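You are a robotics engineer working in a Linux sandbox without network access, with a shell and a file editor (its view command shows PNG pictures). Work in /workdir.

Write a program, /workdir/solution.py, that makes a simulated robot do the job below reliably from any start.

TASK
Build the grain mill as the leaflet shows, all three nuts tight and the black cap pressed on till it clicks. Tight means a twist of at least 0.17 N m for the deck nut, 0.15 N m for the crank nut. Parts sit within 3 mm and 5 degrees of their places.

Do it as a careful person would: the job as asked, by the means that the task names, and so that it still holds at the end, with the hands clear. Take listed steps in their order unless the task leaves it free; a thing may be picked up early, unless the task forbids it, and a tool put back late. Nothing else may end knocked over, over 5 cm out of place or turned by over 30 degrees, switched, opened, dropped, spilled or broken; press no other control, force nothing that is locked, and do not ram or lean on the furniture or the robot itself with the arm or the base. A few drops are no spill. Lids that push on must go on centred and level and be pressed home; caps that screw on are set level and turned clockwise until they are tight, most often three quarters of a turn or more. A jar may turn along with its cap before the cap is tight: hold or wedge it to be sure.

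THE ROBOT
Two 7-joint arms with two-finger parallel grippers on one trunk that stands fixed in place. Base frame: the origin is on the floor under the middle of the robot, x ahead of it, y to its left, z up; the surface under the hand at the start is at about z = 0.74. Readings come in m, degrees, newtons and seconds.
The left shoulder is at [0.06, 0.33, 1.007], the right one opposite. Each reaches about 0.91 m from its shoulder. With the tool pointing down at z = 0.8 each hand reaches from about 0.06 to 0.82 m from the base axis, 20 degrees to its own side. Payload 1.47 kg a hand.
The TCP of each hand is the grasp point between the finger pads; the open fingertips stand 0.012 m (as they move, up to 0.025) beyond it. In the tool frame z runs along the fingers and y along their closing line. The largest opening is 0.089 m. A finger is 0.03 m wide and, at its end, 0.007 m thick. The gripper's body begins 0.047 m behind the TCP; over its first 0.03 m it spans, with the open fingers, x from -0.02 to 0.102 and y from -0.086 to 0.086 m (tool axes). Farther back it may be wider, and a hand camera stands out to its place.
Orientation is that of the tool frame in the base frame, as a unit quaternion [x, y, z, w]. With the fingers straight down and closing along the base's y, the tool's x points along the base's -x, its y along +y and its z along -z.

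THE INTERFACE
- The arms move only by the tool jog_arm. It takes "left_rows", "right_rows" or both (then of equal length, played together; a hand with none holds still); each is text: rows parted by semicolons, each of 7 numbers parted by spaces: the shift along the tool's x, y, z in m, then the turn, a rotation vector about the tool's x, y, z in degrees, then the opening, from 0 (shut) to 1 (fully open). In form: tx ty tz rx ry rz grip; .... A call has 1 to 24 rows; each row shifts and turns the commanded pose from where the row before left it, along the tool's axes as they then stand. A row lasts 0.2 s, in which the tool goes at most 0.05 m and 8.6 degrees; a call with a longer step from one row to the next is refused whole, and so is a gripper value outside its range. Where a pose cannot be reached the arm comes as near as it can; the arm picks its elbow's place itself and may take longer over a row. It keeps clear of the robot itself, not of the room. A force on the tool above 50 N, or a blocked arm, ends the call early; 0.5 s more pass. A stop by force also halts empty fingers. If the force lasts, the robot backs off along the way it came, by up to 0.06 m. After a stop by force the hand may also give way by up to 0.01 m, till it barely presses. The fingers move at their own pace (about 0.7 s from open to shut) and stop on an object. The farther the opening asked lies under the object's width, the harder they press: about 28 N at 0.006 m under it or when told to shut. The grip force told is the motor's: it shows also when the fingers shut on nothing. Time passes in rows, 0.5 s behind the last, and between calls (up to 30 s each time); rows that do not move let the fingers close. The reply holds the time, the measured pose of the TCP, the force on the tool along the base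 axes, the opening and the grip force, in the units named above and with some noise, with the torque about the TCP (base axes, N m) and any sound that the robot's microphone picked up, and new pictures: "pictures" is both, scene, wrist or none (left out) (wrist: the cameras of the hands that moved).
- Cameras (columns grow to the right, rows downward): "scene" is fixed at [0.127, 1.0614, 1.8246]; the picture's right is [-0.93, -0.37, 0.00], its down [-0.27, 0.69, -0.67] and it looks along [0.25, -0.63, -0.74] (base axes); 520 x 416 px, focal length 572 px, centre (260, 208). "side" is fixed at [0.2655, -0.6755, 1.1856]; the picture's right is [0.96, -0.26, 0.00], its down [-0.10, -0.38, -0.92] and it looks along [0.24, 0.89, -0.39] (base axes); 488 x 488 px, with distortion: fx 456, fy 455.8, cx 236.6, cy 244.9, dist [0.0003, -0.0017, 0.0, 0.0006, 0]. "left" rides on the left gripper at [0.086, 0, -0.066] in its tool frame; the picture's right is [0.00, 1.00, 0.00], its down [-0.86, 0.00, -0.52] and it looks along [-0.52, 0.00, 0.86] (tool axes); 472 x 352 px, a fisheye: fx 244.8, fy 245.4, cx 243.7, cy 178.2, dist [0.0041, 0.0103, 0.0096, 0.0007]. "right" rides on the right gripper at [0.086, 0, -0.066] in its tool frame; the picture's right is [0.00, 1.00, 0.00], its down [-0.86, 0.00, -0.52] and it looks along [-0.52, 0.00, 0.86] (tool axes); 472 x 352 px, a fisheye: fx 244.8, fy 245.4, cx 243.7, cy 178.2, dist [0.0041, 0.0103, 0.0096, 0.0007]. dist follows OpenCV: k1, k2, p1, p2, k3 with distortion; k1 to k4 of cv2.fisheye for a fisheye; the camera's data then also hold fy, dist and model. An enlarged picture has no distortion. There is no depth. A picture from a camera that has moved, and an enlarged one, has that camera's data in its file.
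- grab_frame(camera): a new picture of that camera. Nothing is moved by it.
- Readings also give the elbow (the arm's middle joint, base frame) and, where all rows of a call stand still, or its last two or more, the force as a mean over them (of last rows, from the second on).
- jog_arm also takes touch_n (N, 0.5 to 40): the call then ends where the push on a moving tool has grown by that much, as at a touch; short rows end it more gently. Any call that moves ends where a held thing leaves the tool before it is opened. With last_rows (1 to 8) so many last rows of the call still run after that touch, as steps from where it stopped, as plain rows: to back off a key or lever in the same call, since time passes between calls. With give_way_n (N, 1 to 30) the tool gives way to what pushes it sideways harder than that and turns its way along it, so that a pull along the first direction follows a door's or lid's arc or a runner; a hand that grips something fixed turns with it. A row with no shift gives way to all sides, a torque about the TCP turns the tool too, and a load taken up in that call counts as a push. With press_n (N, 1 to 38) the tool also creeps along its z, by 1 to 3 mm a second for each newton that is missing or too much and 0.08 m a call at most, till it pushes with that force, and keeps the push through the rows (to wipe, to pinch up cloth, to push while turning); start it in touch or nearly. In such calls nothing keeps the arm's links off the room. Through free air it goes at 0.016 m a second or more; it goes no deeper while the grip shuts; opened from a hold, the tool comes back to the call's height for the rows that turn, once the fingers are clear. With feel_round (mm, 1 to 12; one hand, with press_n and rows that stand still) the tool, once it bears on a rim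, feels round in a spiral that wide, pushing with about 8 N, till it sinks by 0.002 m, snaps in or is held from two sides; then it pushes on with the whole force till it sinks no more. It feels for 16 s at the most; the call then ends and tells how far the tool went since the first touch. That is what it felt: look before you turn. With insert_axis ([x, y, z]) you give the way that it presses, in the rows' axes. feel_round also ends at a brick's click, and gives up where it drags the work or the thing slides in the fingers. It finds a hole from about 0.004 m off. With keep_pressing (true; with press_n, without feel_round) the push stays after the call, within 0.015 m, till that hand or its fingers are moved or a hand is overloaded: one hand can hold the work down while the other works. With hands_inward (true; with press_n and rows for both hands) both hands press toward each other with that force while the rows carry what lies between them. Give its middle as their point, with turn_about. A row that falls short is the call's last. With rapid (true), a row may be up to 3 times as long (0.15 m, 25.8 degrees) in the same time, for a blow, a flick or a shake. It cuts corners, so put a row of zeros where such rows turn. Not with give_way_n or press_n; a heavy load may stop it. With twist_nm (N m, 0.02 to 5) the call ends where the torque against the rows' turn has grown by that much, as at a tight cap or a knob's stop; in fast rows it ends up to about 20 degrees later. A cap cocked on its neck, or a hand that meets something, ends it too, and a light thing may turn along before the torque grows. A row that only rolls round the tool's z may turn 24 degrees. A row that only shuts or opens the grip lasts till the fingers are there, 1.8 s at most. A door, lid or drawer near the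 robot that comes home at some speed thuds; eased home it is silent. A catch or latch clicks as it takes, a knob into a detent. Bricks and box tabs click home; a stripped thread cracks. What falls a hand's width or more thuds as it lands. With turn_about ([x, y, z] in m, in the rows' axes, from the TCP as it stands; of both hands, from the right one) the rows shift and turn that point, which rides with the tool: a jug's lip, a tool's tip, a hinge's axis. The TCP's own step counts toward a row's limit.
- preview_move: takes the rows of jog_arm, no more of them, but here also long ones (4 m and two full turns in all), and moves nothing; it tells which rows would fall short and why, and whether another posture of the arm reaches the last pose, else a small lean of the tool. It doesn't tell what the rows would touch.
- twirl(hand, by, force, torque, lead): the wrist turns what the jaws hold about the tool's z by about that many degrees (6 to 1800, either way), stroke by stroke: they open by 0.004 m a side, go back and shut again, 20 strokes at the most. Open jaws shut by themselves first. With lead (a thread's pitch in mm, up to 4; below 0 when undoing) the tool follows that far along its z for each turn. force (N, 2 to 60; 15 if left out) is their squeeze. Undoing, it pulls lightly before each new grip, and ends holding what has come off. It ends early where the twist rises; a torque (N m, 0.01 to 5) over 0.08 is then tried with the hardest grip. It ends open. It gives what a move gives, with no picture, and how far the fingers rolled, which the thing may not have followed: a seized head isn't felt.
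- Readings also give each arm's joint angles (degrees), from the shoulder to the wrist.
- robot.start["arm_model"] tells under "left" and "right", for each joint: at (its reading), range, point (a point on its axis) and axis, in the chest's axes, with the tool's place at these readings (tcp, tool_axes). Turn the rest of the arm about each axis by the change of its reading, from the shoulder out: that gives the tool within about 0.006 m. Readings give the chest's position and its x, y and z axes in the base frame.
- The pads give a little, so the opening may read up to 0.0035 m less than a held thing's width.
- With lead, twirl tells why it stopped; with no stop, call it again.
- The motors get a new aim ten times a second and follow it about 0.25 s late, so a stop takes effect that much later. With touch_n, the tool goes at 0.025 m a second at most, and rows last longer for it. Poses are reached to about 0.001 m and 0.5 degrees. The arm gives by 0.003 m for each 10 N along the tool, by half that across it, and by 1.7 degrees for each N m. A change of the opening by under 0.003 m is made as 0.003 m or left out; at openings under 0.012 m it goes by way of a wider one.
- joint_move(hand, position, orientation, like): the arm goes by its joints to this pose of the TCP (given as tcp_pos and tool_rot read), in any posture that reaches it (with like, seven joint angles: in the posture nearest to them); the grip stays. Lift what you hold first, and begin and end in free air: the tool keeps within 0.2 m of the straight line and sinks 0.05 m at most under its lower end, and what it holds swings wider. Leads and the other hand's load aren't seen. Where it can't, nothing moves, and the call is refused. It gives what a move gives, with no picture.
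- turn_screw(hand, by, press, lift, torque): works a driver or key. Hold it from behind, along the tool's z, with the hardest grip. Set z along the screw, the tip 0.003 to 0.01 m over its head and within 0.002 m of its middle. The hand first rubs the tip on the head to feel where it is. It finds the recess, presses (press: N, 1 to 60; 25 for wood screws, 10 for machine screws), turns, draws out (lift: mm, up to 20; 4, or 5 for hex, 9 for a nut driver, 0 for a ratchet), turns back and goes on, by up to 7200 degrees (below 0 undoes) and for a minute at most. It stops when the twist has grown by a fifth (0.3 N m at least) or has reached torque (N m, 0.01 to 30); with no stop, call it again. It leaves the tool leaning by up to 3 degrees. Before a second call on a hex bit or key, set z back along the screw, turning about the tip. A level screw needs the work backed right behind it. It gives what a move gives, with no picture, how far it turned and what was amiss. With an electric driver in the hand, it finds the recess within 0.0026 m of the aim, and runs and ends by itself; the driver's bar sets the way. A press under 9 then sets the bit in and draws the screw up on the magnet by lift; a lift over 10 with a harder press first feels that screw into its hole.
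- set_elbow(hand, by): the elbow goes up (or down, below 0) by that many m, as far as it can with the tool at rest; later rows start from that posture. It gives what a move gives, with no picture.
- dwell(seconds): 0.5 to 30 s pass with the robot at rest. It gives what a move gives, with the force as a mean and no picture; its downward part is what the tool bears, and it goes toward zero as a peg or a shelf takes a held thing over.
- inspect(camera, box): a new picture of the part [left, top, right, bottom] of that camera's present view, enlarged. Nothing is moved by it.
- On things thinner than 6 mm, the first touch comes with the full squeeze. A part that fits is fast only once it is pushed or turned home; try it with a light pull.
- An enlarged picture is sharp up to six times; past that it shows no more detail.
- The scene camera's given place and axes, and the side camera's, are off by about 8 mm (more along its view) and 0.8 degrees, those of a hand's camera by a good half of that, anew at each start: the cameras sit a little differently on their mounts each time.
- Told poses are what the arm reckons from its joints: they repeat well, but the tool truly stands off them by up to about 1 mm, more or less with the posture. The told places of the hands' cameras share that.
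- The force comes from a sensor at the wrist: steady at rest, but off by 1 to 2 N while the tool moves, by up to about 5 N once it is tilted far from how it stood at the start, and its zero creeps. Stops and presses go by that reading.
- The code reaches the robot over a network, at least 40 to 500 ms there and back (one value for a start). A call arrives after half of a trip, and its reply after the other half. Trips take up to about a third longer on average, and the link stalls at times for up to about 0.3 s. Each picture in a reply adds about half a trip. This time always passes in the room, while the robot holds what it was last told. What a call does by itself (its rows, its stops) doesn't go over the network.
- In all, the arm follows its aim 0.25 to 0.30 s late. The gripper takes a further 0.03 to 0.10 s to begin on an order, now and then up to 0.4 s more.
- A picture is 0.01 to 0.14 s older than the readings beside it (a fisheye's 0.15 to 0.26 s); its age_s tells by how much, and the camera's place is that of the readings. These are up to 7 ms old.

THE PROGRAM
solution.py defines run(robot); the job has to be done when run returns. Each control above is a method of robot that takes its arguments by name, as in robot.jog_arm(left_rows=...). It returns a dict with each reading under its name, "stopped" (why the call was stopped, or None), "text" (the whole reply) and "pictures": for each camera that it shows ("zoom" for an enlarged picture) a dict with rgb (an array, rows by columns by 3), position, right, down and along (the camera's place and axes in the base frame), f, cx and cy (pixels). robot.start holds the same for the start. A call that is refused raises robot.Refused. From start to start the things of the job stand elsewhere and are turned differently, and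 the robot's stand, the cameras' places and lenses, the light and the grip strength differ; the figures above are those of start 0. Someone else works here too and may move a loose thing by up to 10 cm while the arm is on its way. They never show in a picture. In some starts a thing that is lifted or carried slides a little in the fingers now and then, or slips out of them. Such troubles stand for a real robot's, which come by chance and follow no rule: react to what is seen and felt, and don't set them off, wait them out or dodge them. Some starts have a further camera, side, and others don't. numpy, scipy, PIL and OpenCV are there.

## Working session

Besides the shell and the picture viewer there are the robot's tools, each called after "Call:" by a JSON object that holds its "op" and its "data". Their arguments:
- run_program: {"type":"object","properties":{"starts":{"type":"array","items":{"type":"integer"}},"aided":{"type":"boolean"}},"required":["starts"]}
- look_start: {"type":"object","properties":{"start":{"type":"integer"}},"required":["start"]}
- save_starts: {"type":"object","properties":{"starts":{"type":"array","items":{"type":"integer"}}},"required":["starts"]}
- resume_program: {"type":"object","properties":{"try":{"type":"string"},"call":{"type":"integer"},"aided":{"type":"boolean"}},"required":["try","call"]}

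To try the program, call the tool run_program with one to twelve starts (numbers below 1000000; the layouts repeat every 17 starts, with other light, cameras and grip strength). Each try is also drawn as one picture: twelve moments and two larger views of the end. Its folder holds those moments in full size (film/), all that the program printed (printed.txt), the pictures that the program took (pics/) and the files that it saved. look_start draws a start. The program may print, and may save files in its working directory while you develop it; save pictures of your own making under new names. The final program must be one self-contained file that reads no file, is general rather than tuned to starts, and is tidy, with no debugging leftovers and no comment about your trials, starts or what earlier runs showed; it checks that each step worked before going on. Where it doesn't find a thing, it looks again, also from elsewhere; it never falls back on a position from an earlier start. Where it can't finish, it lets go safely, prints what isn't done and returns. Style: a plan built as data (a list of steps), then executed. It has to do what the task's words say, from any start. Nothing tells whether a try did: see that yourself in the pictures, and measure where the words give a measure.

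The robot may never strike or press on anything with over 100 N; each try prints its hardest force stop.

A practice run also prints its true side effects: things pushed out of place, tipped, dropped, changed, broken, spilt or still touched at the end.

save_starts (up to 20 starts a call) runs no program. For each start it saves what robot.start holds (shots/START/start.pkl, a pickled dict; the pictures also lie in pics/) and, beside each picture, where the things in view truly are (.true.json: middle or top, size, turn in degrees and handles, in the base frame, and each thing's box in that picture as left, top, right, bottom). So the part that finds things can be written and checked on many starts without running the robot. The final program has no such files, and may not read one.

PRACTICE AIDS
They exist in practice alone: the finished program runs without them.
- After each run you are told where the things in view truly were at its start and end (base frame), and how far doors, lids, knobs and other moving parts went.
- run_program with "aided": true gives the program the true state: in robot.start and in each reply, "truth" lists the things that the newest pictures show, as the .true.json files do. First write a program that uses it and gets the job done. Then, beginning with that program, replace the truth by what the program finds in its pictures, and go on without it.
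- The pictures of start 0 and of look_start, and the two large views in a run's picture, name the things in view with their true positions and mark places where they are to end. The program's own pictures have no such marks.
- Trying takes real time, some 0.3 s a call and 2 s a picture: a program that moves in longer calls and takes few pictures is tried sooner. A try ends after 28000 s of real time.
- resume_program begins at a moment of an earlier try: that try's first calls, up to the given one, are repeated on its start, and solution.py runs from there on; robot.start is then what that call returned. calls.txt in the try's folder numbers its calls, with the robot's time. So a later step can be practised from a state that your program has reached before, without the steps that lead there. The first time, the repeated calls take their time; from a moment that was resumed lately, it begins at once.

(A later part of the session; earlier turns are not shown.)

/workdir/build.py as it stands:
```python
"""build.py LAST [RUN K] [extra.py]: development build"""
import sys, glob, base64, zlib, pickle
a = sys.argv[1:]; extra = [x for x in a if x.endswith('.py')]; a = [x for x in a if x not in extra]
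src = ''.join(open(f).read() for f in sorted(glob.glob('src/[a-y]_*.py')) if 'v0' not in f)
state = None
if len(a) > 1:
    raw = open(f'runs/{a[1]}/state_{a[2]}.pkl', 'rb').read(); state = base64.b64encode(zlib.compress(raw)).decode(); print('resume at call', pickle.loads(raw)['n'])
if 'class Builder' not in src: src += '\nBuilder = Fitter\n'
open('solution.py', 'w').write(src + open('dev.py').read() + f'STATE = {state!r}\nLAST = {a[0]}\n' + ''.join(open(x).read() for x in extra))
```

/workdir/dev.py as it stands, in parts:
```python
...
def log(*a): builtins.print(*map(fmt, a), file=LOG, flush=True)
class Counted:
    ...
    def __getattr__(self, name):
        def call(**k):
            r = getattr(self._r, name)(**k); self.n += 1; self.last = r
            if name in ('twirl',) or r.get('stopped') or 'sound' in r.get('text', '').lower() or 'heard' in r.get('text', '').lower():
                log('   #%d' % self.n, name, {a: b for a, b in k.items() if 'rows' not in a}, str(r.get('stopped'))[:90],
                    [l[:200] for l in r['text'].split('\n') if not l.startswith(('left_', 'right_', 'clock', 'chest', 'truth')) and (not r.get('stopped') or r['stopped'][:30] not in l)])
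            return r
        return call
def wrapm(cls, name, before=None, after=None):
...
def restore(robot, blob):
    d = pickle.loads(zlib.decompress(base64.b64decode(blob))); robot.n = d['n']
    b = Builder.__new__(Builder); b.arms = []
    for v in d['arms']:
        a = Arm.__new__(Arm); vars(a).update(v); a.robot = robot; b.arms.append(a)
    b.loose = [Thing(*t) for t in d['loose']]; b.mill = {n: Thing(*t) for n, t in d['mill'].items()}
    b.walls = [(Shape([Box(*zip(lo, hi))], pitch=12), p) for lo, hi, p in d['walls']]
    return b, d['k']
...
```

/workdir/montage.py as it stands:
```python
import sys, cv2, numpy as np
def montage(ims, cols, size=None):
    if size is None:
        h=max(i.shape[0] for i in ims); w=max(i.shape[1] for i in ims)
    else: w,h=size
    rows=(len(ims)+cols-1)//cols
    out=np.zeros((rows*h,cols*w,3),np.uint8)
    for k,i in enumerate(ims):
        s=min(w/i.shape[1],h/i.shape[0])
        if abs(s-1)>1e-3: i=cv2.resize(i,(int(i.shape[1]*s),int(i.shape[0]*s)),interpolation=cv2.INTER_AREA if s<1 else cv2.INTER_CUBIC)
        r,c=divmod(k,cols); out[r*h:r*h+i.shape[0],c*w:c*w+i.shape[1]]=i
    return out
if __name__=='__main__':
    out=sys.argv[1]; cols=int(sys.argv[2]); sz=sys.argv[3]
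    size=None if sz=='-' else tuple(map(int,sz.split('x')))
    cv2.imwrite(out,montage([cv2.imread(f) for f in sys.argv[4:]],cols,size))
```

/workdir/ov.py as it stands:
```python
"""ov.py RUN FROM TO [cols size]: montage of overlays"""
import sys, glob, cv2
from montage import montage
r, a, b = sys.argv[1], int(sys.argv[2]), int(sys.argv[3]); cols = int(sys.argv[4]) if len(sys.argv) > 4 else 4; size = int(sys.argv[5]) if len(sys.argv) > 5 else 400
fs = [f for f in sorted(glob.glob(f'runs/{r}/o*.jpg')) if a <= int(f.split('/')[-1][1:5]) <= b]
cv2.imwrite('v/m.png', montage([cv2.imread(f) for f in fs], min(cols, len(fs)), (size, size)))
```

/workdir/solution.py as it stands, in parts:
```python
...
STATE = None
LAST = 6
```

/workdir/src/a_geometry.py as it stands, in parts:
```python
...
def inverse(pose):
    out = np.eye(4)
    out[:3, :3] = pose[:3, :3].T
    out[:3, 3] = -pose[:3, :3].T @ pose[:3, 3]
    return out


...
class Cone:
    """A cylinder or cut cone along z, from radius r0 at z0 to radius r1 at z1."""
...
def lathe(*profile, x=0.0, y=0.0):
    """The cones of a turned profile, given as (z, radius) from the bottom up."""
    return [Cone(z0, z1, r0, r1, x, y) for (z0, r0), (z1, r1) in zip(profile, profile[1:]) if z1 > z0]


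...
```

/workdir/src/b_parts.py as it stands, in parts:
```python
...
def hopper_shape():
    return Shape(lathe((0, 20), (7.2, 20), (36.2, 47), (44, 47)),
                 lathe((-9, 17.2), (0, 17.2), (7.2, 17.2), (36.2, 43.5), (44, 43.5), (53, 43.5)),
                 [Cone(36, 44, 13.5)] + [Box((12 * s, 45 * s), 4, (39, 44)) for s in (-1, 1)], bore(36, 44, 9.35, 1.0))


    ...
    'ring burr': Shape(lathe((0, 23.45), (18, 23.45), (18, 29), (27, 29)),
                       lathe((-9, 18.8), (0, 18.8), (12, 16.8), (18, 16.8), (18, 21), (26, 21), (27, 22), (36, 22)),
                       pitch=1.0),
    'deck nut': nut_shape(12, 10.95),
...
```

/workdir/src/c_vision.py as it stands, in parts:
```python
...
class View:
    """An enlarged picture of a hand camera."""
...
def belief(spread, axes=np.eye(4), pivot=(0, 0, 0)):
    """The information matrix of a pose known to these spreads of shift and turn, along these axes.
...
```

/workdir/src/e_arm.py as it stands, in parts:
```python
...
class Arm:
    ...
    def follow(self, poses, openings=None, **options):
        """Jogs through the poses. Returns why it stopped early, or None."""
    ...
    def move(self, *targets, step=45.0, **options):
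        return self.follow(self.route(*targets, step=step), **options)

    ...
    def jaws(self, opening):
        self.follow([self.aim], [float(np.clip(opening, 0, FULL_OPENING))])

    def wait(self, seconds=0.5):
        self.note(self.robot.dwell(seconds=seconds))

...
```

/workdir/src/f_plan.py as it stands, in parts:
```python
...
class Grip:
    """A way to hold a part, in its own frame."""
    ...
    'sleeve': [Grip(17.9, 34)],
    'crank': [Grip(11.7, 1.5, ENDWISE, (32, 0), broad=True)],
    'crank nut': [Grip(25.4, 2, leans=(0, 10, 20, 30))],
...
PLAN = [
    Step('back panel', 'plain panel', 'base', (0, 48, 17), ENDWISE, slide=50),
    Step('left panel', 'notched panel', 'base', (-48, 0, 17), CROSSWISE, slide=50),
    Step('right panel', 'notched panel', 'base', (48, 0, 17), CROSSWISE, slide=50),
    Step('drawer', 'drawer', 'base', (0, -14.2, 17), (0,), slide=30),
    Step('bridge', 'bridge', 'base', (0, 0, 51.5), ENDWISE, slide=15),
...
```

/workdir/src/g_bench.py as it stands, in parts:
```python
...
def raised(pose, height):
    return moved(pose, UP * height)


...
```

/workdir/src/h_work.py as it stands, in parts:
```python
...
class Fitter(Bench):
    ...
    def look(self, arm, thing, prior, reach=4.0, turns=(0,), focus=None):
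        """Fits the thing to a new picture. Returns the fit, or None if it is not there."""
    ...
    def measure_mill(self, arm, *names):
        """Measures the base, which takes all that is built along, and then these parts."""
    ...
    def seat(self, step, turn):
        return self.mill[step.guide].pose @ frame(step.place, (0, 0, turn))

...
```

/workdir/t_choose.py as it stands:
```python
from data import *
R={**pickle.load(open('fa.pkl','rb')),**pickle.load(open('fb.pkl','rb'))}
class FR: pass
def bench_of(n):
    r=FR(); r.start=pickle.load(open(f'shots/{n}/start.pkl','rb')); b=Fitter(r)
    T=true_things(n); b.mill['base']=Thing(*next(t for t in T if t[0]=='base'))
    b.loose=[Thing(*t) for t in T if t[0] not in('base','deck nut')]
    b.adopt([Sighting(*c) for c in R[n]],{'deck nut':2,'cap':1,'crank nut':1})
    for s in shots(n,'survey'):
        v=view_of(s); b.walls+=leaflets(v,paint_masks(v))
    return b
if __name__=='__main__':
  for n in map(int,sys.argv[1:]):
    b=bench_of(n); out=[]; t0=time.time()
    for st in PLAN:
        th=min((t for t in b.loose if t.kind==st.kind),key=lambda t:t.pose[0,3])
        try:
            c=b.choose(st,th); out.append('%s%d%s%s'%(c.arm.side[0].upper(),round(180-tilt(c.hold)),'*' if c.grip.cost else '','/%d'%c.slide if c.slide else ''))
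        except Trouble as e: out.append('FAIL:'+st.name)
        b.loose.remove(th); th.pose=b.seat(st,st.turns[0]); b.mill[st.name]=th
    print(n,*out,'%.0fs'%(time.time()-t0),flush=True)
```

```bash
cd /workdir && python - <<'E'
s=open('src/b_parts.py').read()
s=s.replace("""lathe((-9, 17.2), (0, 17.2), (7.2, 17.2), (36.2, 43.5), (44, 43.5), (53, 43.5)),""","""lathe((0, 17.2), (7.2, 17.2), (36.2, 43.5), (44, 43.5))
                 + [Cone(-20, 70, 17.1), Cone(22, 70, 30.5), Cone(31, 70, 38.5), Cone(36.3, 70, 43.4)],""")
s=s.replace("""lathe((-9, 18.8), (0, 18.8), (12, 16.8), (18, 16.8), (18, 21), (26, 21), (27, 22), (36, 22)),""","""lathe((-9, 18.8), (0, 18.8), (12, 16.8), (18, 16.8), (18, 21), (26, 21), (27, 22), (36, 22))
                       + [Cone(-20, 50, 16.7), Cone(18.1, 50, 20.9)],""")
open('src/b_parts.py','w').write(s)
s=open('src/f_plan.py').read()
s=s.replace("""(32, 0), broad=True)],""","""(32, 0), broad=True), Grip(6.9, 20, at=(72.3, 0), broad=True, cost=1)],""")
open('src/f_plan.py','w').write(s)
E
(python t_choose.py 0 1 2 3 4 5 6 7 8 > a.txt & python t_choose.py 9 10 11 12 13 14 15 16 > b.txt; wait); cat a.txt b.txt
```

```text
0 L0 L0 L10 L0 L0 L0 R40 R30 L40/9 L0/2 L0 L30 R20 R20/14 L10 L0 L0 L0 7s
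1 L0 L0 L20 L10 L0 R10 L40 R30 L40/8 R0/2 L0 L0 R10 L0/14 R10* R0 R10 R10 11s
2 L20 L0 L30 R0 L0 R0 R40 R0/14 L40/9 R0/2 L0 R0 R0 R0/14 R0 R0 R0 L20 10s
3 L10 L0 L20*/39 L0 L0 L10 L40 R30 L40/9 L0/2 L10 L10 R30 L0/14 L0 L0 L0 L0 7s
4 L0 L0 L10 L0 L0 R0 R30/6 R0/14 L40/9 R10 R0 L0 R10 L0/14 R0 R0 R10 R10 9s
5 L0 L0 L0 L0 L0 R10 L40 L0/14 L40/9 R0/2 L0 L0 R10 R0/14 R0 R0 R0 L0 10s
6 L0 L0 L0 L0 L0 R0 L40 L0/14 L40/9 L0/2 L10 L0 R10 L0/14 R0 R10 R0 L0 9s
7 L0 L0 L20 L0 L0 R10 R40 R0/14 L40/9 R0/2 L0 L0 R0 L0/14 L0 R0 R20 R20 10s
8 L0 L0 L0 L0 L0 R10 R40 R0/14 L40/9 R0/2 L0 L10 R0 R10/14 R0 L0 R0 R0 9s
9 L20 L0 L20*/39 L0 L0 R10 R40 R30 L40/9 R0/2 L0 R10 R10 L0/14 R0 R10 R0 R20 11s
10 L20*/39 L10 L20*/39 L20 R0 R20 R40 L10/12 L40/9 R10 L0 L20 R10 FAIL:sleeve R0 R10 R0 R0 7s
11 L0 L0 L10*/41 L0 L0 L0 L30/6 L0/14 L40/9 L0/2 L0 L0 L0 L0/14 R10 R30 R10 L0 9s
12 L10 L0 L0 L0 L0 R0 R40 R30 L40/9 R0/2 R0 L10 R10 R10/14 L0 L0 R0 R0 7s
13 L20 L0 L20*/39 L0 L40/9 L10 R30/6 R30 L40/9 R30 L0 L10 R30 L0/14 L0 L0 L0 L0 9s
14 L30 L10 L20*/39 L0 L0 L20 L40 L0/14 L40/9 L0/2 L0 FAIL:back deck nut R20 L0/14 L0 L0 L0 L0 10s
15 L10 L0 L10 L0 L0 L30 L40 R30 L40/9 L0/2 L0 L10 R20 R20/14 L0 R20 L10 R10 8s
16 L10 L0 L10 L0 L0 R0 R40 R0/14 L40/9 R20 R0 R0 R0 R0/14 R0 L0 R0 R0 9s
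```

```bash
cd /workdir
python build.py 6
```

```text
(no output)
```

Call:
{"op": "run_program", "data": {"starts": [0]}}

```text
start 0: the program crashed; ended at 8 s after 4 calls; force stops 0; side effects: none; picture: runs/013_start0/film.png
truly, at the start (base frame, m): mill base middle [0.616, 0.151, 0.798], turned -87.0 degrees; notched side panel middle [0.671, 0.506, 0.783], turned -103.0 degrees; plain back panel middle [0.706, 0.497, 0.783], turned -103.0 degrees; notched side panel middle [0.741, 0.489, 0.783], turned -103.0 degrees; meal drawer middle [0.607, 0.352, 0.776], turned -90.0 degrees; spindle bridge middle [0.431, 0.245, 0.75], turned 53.0 degrees; square spindle middle [0.666, 0.027, 0.806], turned -73.0 degrees; gap ring middle [0.563, -0.106, 0.743], turned 7.0 degrees; cone burr middle [0.431, -0.184, 0.75], turned 45.0 degrees; bearing sleeve middle [0.658, -0.203, 0.765], turned -119.0 degrees; mill deck middle [0.482, 0.528, 0.754], turned 148.0 degrees; ring burr middle [0.575, 0.008, 0.753], turned 25.0 degrees; copper hopper middle [0.702, -0.088, 0.762], turned -90.0 degrees; mill crank middle [0.558, -0.166, 0.766], turned 24.0 degrees; crank grip middle [0.462, -0.007, 0.755], turned -6.0 degrees; deck nut middle [0.506, 0.171, 0.746], turned -40.0 degrees
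truly, at the end (base frame, m): mill base middle [0.616, 0.151, 0.798], turned -87.0 degrees; notched side panel middle [0.671, 0.506, 0.783], turned -103.0 degrees; plain back panel middle [0.706, 0.497, 0.783], turned -103.0 degrees; notched side panel middle [0.741, 0.489, 0.783], turned -103.0 degrees; meal drawer middle [0.607, 0.352, 0.776], turned -90.0 degrees; spindle bridge middle [0.431, 0.245, 0.75], turned 53.0 degrees; square spindle middle [0.666, 0.027, 0.806], turned -73.0 degrees; gap ring middle [0.563, -0.106, 0.743], turned 7.0 degrees; cone burr middle [0.431, -0.184, 0.75], turned 45.0 degrees; bearing sleeve middle [0.658, -0.203, 0.765], turned -119.0 degrees; mill deck middle [0.482, 0.528, 0.754], turned 148.0 degrees; ring burr middle [0.575, 0.008, 0.753], turned 25.0 degrees; copper hopper middle [0.702, -0.088, 0.762], turned -90.0 degrees; mill crank middle [0.558, -0.166, 0.766], turned 24.0 degrees; crank grip middle [0.462, -0.007, 0.755], turned -6.0 degrees; deck nut middle [0.506, 0.171, 0.746], turned -40.0 degrees
Traceback (most recent call last):
  File "solution.py", line 1453, in run
    bench, first = Builder(robot), 0; bench.survey(); log('survey', *[t.kind for t in bench.loose], '%.0fs' % time.process_time())
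                                      ~~~~~~~~~~~~^^
  File "solution.py", line 1086, in survey
    views += [(arm, self.overview(arm, spot)) for spot in ((480, outer), (730, outer), (730, inner), (480, inner))]
                    ~~~~~~~~~~~~~^^^^^^^^^^^
  File "solution.py", line 1077, in overview
    return arm.picture(apply(camera, square))
           ~~~~~~~~~~~^^^^^^^^^^^^^^^^^^^^^^^
  File "solution.py", line 869, in picture
    view = View(reply['pictures']['zoom'], self.mount_error, opening=self.width)
TypeError: View.__init__() missing 1 required positional argument: 'tool'
```

```bash
cd /workdir && python - <<'E'
s=open('src/e_arm.py').read()
s=s.replace("""        view = View(reply['pictures']['zoom'], self.mount_error, opening=self.width)
        view.tool = view.told @ inverse(self.mount)
        return view
""","""        return View(reply['pictures']['zoom'], self.mount_error, self.pose, self.width)
""")
open('src/e_arm.py','w').write(s)
E
wc -l src/*.py; python build.py 6
```

```text
  220 src/a_geometry.py
  108 src/b_parts.py
  216 src/c_vision.py
  142 src/d_find.py
  189 src/e_arm.py
   88 src/f_plan.py
  168 src/g_bench.py
  253 src/h_work.py
 1384 total
```

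Call:
{"op": "run_program", "data": {"starts": [0]}}

```text
start 0: the program ran to its end; ended at 293 s after 235 calls; force stops 0; side effects: mill back is still touched; picture: runs/014_start0/film.png
truly, at the start (base frame, m): mill base middle [0.616, 0.151, 0.798], turned -87.0 degrees; notched side panel middle [0.671, 0.506, 0.783], turned -103.0 degrees; plain back panel middle [0.706, 0.497, 0.783], turned -103.0 degrees; notched side panel middle [0.741, 0.489, 0.783], turned -103.0 degrees; meal drawer middle [0.607, 0.352, 0.776], turned -90.0 degrees; spindle bridge middle [0.431, 0.245, 0.75], turned 53.0 degrees; square spindle middle [0.666, 0.027, 0.806], turned -73.0 degrees; gap ring middle [0.563, -0.106, 0.743], turned 7.0 degrees; cone burr middle [0.431, -0.184, 0.75], turned 45.0 degrees; bearing sleeve middle [0.658, -0.203, 0.765], turned -119.0 degrees; mill deck middle [0.482, 0.528, 0.754], turned 148.0 degrees; ring burr middle [0.575, 0.008, 0.753], turned 25.0 degrees; copper hopper middle [0.702, -0.088, 0.762], turned -90.0 degrees; mill crank middle [0.558, -0.166, 0.766], turned 24.0 degrees; crank grip middle [0.462, -0.007, 0.755], turned -6.0 degrees; deck nut middle [0.506, 0.171, 0.746], turned -40.0 degrees
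truly, at the end (base frame, m): mill base middle [0.616, 0.151, 0.798], turned -87.0 degrees; notched side panel middle [0.671, 0.505, 0.783], turned -103.0 degrees; plain back panel middle [0.664, 0.152, 0.797], turned 93.0 degrees; notched side panel middle [0.741, 0.489, 0.783], turned -103.0 degrees; meal drawer middle [0.607, 0.352, 0.776], turned -90.0 degrees; spindle bridge middle [0.431, 0.245, 0.75], turned 53.0 degrees; square spindle middle [0.666, 0.027, 0.806], turned -73.0 degrees; gap ring middle [0.563, -0.106, 0.743], turned 7.0 degrees; cone burr middle [0.431, -0.184, 0.75], turned 45.0 degrees; bearing sleeve middle [0.658, -0.203, 0.765], turned -119.0 degrees; mill deck middle [0.482, 0.528, 0.754], turned 148.0 degrees; ring burr middle [0.575, 0.008, 0.753], turned 25.0 degrees; copper hopper middle [0.702, -0.088, 0.762], turned -90.0 degrees; mill crank middle [0.558, -0.166, 0.766], turned 24.0 degrees; crank grip middle [0.462, -0.007, 0.755], turned -6.0 degrees; deck nut middle [0.506, 0.171, 0.746], turned -40.0 degrees
FAILED Trouble('the plain panel does not go in')
```

```bash
cd /workdir; cat $(ls -d runs/* | tail -1)/log.txt
```

```text
survey deck nut deck nut cone burr gap ring deck cap sleeve ring burr crank grip crank nut stand spindle drawer bridge crank hopper rack notched panel plain panel notched panel 21s
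STEP 0 back panel #37 cpu 21
  choose left w 7.80 lean 0 bearing 77 -> -87 slide 0 0.1s
  #39 look l plain panel sup 0.74 len 346 d [-0.6 0.1 0.6 0.2 0.5 -0.1]
  #41 look l plain panel sup 0.74 len 345 d [0.4 0.6 0.4 0.2 -0.1 -0.0]
  #44 jaws 0.0 -> 8.2 F [0.4 -0.2 0.2] elbow off 15
  #47 look l plain panel* sup 0.66 len 343 d [-0.2 -0.2 -0.3 -0.3 -0.3 0.2]
  #50 look l base sup 0.67 len 2680 d [0.4 -0.3 -0.0 -0.0 -0.2 0.0]
  #52 look l plain panel* sup 0.66 len 303 d [-0.6 0.8 0.2 -0.1 -0.3 0.3]
   #57 jog_arm {'touch_n': 4.0} stopped in row 14 (left hand): the force on the tool changed by as much as was asked; the  ["left joints allow a turn about the tool's z of: [130.0, -260.0]"]
  #57 lower to -2.00 at [0.3 -0.2 1.8] F [-0.7 -0.6 0.6] True
   #63 jog_arm {'touch_n': 4.0} stopped in row 1 (left hand): the force on the tool changed by as much as was asked; the c ["left joints allow a turn about the tool's z of: [130.0, -250.0]"]
  #63 lower to -2.00 at [1.0 -0.3 1.7] F [-3.6 -0.3 1.0] True
   #69 jog_arm {'touch_n': 4.0} stopped in row 1 (left hand): the force on the tool changed by as much as was asked; the c ["left joints allow a turn about the tool's z of: [130.0, -250.0]"]
  #69 lower to -2.00 at [0.4 0.2 4.1] F [-1.1 -0.7 0.3] True
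   #75 jog_arm {'touch_n': 4.0} stopped in row 1 (left hand): the force on the tool changed by as much as was asked; the c ["left joints allow a turn about the tool's z of: [130.0, -250.0]"]
  #75 lower to -2.00 at [0.1 -0.0 5.8] F [-0.7 -0.7 0.2] True
   #81 jog_arm {'touch_n': 4.0} stopped in row 2 (left hand): the force on the tool changed by as much as was asked; the c ["left joints allow a turn about the tool's z of: [130.0, -260.0]"]
  #81 lower to -2.00 at [0.1 -0.2 1.8] F [1.1 -2.9 -0.4] True
   #84 jog_arm {'touch_n': 4.0} stopped in row 1 (left hand): the force on the tool changed by as much as was asked; the c ["left joints allow a turn about the tool's z of: [130.0, -260.0]"]
  #84 lower to -2.00 at [0.1 -0.2 2.0] F [0.6 -3.1 0.0] True
   #90 jog_arm {'touch_n': 4.0} stopped in row 1 (left hand): the force on the tool changed by as much as was asked; the c ["left joints allow a turn about the tool's z of: [130.0, -260.0]"]
  #90 lower to -2.00 at [0.1 0.1 1.9] F [-0.4 -1.1 0.4] True
   #96 jog_arm {'touch_n': 4.0} stopped in row 1 (left hand): the force on the tool changed by as much as was asked; the c ["left joints allow a turn about the tool's z of: [130.0, -250.0]"]
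  #96 lower to -2.00 at [0.9 -0.5 2.1] F [-3.6 0.5 -0.7] True
   #102 jog_arm {'touch_n': 4.0} stopped in row 1 (left hand): the force on the tool changed by as much as was asked; the c ["left joints allow a turn about the tool's z of: [130.0, -250.0]"]
  #102 lower to -2.00 at [0.8 -0.2 4.1] F [-1.6 -0.1 0.4] True
   #108 jog_arm {'touch_n': 4.0} stopped in row 1 (left hand): the force on the tool changed by as much as was asked; the c ["left joints allow a turn about the tool's z of: [130.0, -260.0]"]
  #108 lower to -2.00 at [0.6 -0.1 1.7] F [-1.1 -0.1 0.6] True
   #114 jog_arm {'touch_n': 4.0} stopped in row 1 (left hand): the force on the tool changed by as much as was asked; the c ["left joints allow a turn about the tool's z of: [130.0, -250.0]"]
  #114 lower to -2.00 at [-0.1 -0.2 3.2] F [-1.1 -0.6 -0.2] True
   #120 jog_arm {'touch_n': 4.0} stopped in row 1 (left hand): the force on the tool changed by as much as was asked; the c ["left joints allow a turn about the tool's z of: [130.0, -250.0]"]
  #120 lower to -2.00 at [0.1 0.1 4.8] F [0.1 -1.2 -0.8] True
   #126 jog_arm {'touch_n': 4.0} stopped in row 2 (left hand): the force on the tool changed by as much as was asked; the c ["left joints allow a turn about the tool's z of: [130.0, -260.0]"]
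  #126 lower to -2.00 at [0.2 -0.2 1.7] F [-0.1 -1.2 0.0] True
   #132 jog_arm {'touch_n': 4.0} stopped in row 1 (left hand): the force on the tool changed by as much as was asked; the c ["left joints allow a turn about the tool's z of: [130.0, -260.0]"]
  #132 lower to -2.00 at [0.1 -0.4 1.7] F [0.1 -1.8 0.3] True
   #138 jog_arm {'touch_n': 4.0} stopped in row 1 (left hand): the force on the tool changed by as much as was asked; the c ["left joints allow a turn about the tool's z of: [130.0, -250.0]"]
  #138 lower to -2.00 at [0.4 -0.9 1.6] F [4.7 -1.8 -1.0] True
   #144 jog_arm {'touch_n': 4.0} stopped in row 1 (left hand): the force on the tool changed by as much as was asked; the c ["left joints allow a turn about the tool's z of: [130.0, -260.0]"]
  #144 lower to -2.00 at [1.1 -0.7 1.6] F [1.3 -0.6 0.3] True
   #150 jog_arm {'touch_n': 4.0} stopped in row 1 (left hand): the force on the tool changed by as much as was asked; the c ["left joints allow a turn about the tool's z of: [130.0, -260.0]"]
  #150 lower to -2.00 at [0.6 -0.5 1.8] F [-0.1 -0.4 0.9] True
   #156 jog_arm {'touch_n': 4.0} stopped in row 1 (left hand): the force on the tool changed by as much as was asked; the c ["left joints allow a turn about the tool's z of: [130.0, -250.0]"]
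  #156 lower to -2.00 at [1.2 -0.2 3.1] F [0.0 0.5 0.0] True
   #162 jog_arm {'touch_n': 4.0} stopped in row 1 (left hand): the force on the tool changed by as much as was asked; the c ["left joints allow a turn about the tool's z of: [130.0, -250.0]"]
  #162 lower to -2.00 at [1.3 -0.3 4.6] F [-1.4 0.0 0.9] True
   #168 jog_arm {'touch_n': 4.0} stopped in row 1 (left hand): the force on the tool changed by as much as was asked; the c ["left joints allow a turn about the tool's z of: [130.0, -250.0]"]
  #168 lower to -2.00 at [1.1 -0.2 5.8] F [-1.6 0.0 0.5] True
   #174 jog_arm {'touch_n': 4.0} stopped in row 2 (left hand): the force on the tool changed by as much as was asked; the c ["left joints allow a turn about the tool's z of: [130.0, -250.0]"]
  #174 lower to -2.00 at [0.8 -0.3 7.2] F [-1.3 0.3 -0.1] True
   #180 jog_arm {'touch_n': 4.0} stopped in row 2 (left hand): the force on the tool changed by as much as was asked; the c ["left joints allow a turn about the tool's z of: [130.0, -250.0]"]
  #180 lower to -2.00 at [0.0 0.1 9.5] F [-1.5 -0.5 0.4] True
   #186 jog_arm {'touch_n': 4.0} stopped in row 2 (left hand): the force on the tool changed by as much as was asked; the c ["left joints allow a turn about the tool's z of: [130.0, -250.0]"]
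  #186 lower to -2.00 at [-0.0 0.0 11.8] F [-1.1 -0.4 -0.3] True
   #192 jog_arm {'touch_n': 4.0} stopped in row 2 (left hand): the force on the tool changed by as much as was asked; the c ["left joints allow a turn about the tool's z of: [130.0, -250.0]"]
  #192 lower to -2.00 at [0.2 -0.1 13.9] F [0.0 -0.8 -0.6] True
   #198 jog_arm {'touch_n': 4.0} stopped in row 2 (left hand): the force on the tool changed by as much as was asked; the c ["left joints allow a turn about the tool's z of: [130.0, -250.0]"]
  #198 lower to -2.00 at [0.3 -0.5 16.5] F [0.1 -0.9 0.1] True
   #204 jog_arm {'touch_n': 4.0} stopped in row 2 (left hand): the force on the tool changed by as much as was asked; the c ["left joints allow a turn about the tool's z of: [130.0, -250.0]"]
  #204 lower to -2.00 at [0.1 -0.6 19.4] F [1.4 -1.2 -0.8] True
   #210 jog_arm {'touch_n': 4.0} stopped in row 2 (left hand): the force on the tool changed by as much as was asked; the c ["left joints allow a turn about the tool's z of: [130.0, -250.0]"]
  #210 lower to -2.00 at [0.4 -0.2 22.1] F [0.6 -0.8 -0.6] True
   #216 jog_arm {'touch_n': 4.0} stopped in row 4 (left hand): the force on the tool changed by as much as was asked; the c ["left joints allow a turn about the tool's z of: [130.0, -260.0]"]
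  #216 lower to -2.00 at [0.1 -0.5 1.7] F [0.5 0.1 0.0] True
   #222 jog_arm {'touch_n': 4.0} stopped in row 1 (left hand): the force on the tool changed by as much as was asked; the c ["left joints allow a turn about the tool's z of: [130.0, -260.0]"]
  #222 lower to -2.00 at [0.9 -0.8 1.6] F [1.0 0.1 -0.1] True
   #228 jog_arm {'touch_n': 4.0} stopped in row 1 (left hand): the force on the tool changed by as much as was asked; the c ["left joints allow a turn about the tool's z of: [130.0, -260.0]"]
  #228 lower to -2.00 at [1.1 -0.9 1.5] F [1.2 0.2 0.5] True
   #234 jog_arm {'touch_n': 4.0} stopped in row 1 (left hand): the force on the tool changed by as much as was asked; the c ["left joints allow a turn about the tool's z of: [130.0, -250.0]"]
  #234 lower to -2.00 at [1.2 -0.5 2.7] F [0.7 2.5 -1.2] True
Traceback (most recent call last):
  File "solution.py", line 1455, in run
    bench.fit_part(step)
    ~~~~~~~~~~~~~~^^^^^^
  File "solution.py", line 1382, in fit_part
    self.work_in(choice.arm, self.seat(step, choice.turn), choice.slide)
    ~~~~~~~~~~~~^^^^^^^^^^^^^^^^^^^^^^^^^^^^^^^^^^^^^^^^^^^^^^^^^^^^^^^^
  File "solution.py", line 1358, in work_in
    raise Trouble(f'the {arm.held.kind} does not go in')
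<run_path>.Trouble: the plain panel does not go in
```

```bash
cd /workdir && python - <<'E'
s=open('dev.py').read()
a=s.index("            if name in ('twirl',)"); b=s.index("            return r\n")
s=s[:a]+'''            odd = [l[:160] for l in r['text'].split('\\n') if l.strip() and not l.startswith(('left_', 'right_', 'clock', 'chest', 'truth', 'left joints', 'right joints')) and 'as much as was asked' not in l and name != 'inspect']
            if odd: log('   #%d' % self.n, name, *odd)
'''+s[b:]
open('dev.py','w').write(s)
E
cat > x1.py <<'E'
def run(robot):
    robot = Counted(robot); b, _ = restore(robot, STATE); a = b.arms[0]; a.wait(); a.aim = a.pose; a.opening = 0
    for i in range(7):
        log(a.pose[:3, 3], a.force); a.follow([raised(a.aim, -1)] * 3)
    for i in range(7):
        log(a.pose[:3, 3], a.force); a.follow([raised(a.aim, 1)] * 3)
    a.jaws(20); a.move(raised(a.aim, 70)); a.jaws(89)
    t = [t for t in b.loose if t.kind == 'plain panel'][0]; b.loose.remove(t); t.pose = b.seat(PLAN[0], 0); b.mill['p'] = t
    b.measure_mill(a); b.look(a, t, belief((2, 2, 2, 2, 2, 4)), 3)
E
python build.py 6 014_start0 0 x1.py
```

```text
resume at call 37
```

Call:
{"op": "resume_program", "data": {"try": "014_start0", "call": 57}}

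```text
start 0: the program ran to its end; ended at 140 s after 20 calls; force stops 0; side effects: none; picture: runs/015_start0/film.png
truly, at the start (base frame, m): mill base middle [0.616, 0.151, 0.798], turned -87.0 degrees; notched side panel middle [0.671, 0.506, 0.783], turned -103.0 degrees; plain back panel middle [0.706, 0.497, 0.783], turned -103.0 degrees; notched side panel middle [0.741, 0.489, 0.783], turned -103.0 degrees; meal drawer middle [0.607, 0.352, 0.776], turned -90.0 degrees; spindle bridge middle [0.431, 0.245, 0.75], turned 53.0 degrees; square spindle middle [0.666, 0.027, 0.806], turned -73.0 degrees; gap ring middle [0.563, -0.106, 0.743], turned 7.0 degrees; cone burr middle [0.431, -0.184, 0.75], turned 45.0 degrees; bearing sleeve middle [0.658, -0.203, 0.765], turned -119.0 degrees; mill deck middle [0.482, 0.528, 0.754], turned 148.0 degrees; ring burr middle [0.575, 0.008, 0.753], turned 25.0 degrees; copper hopper middle [0.702, -0.088, 0.762], turned -90.0 degrees; mill crank middle [0.558, -0.166, 0.766], turned 24.0 degrees; crank grip middle [0.462, -0.007, 0.755], turned -6.0 degrees; deck nut middle [0.506, 0.171, 0.746], turned -40.0 degrees
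truly, at the end (base frame, m): mill base middle [0.616, 0.151, 0.798], turned -87.0 degrees; notched side panel middle [0.671, 0.505, 0.783], turned -103.0 degrees; plain back panel middle [0.665, 0.153, 0.795], turned 93.0 degrees; notched side panel middle [0.741, 0.489, 0.783], turned -103.0 degrees; meal drawer middle [0.607, 0.352, 0.776], turned -90.0 degrees; spindle bridge middle [0.431, 0.245, 0.75], turned 53.0 degrees; square spindle middle [0.666, 0.027, 0.806], turned -73.0 degrees; gap ring middle [0.563, -0.106, 0.743], turned 7.0 degrees; cone burr middle [0.431, -0.184, 0.75], turned 45.0 degrees; bearing sleeve middle [0.658, -0.203, 0.765], turned -119.0 degrees; mill deck middle [0.482, 0.528, 0.754], turned 148.0 degrees; ring burr middle [0.575, 0.008, 0.753], turned 25.0 degrees; copper hopper middle [0.702, -0.088, 0.762], turned -90.0 degrees; mill crank middle [0.558, -0.166, 0.766], turned 24.0 degrees; crank grip middle [0.462, -0.007, 0.755], turned -6.0 degrees; deck nut middle [0.506, 0.171, 0.746], turned -40.0 degrees
```

```bash
cd /workdir; cat $(ls -d runs/* | tail -1)/log.txt
```

```text
[664.4 151.8 834.2] [-0.9 -0.3 0.4]
[664.4 151.8 834.2] [-0.8 -0.2 2.5]
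[664.4 151.8 834.2] [-1.2 0.1 4.1]
[664.5 151.7 834.2] [-1.7 0.4 5.4]
[664.6 151.7 834.2] [-2.0 0.5 7.3]
[664.7 151.6 834.2] [-3.0 1.1 8.6]
[664.8 151.5 834.1] [-3.9 1.3 10.2]
[664.9 151.4 834.1] [-4.7 1.6 11.9]
[664.7 151.1 834.1] [-4.1 1.3 10.7]
[664.7 151.0 834.2] [-3.5 1.0 8.9]
[664.7 151.0 834.2] [-2.6 0.5 7.3]
[664.4 151.0 834.2] [-1.2 -0.9 5.2]
[664.5 151.0 834.2] [-0.9 0.2 4.1]
[664.4 151.0 834.2] [-0.6 -0.2 2.8]
  #53 jaws 20.0 -> 20.1 F [0.6 -0.2 0.7] elbow off 45
  #55 jaws 89.0 -> 88.7 F [0.0 0.3 0.2] elbow off 47
  #56 look l base sup 0.66 len 2636 d [0.2 -0.2 -0.4 -0.0 -0.1 0.0]
  #57 look l plain panel sup 0.67 len 285 d [-2.5 1.8 5.6 -1.2 2.0 -0.3]
```

```bash
cd /workdir && cp runs/014_start0/o00{39,47,50,52}* runs/015_start0/ && python ov.py 015_start0 0 99 3 472
```

```text
(no output)
```

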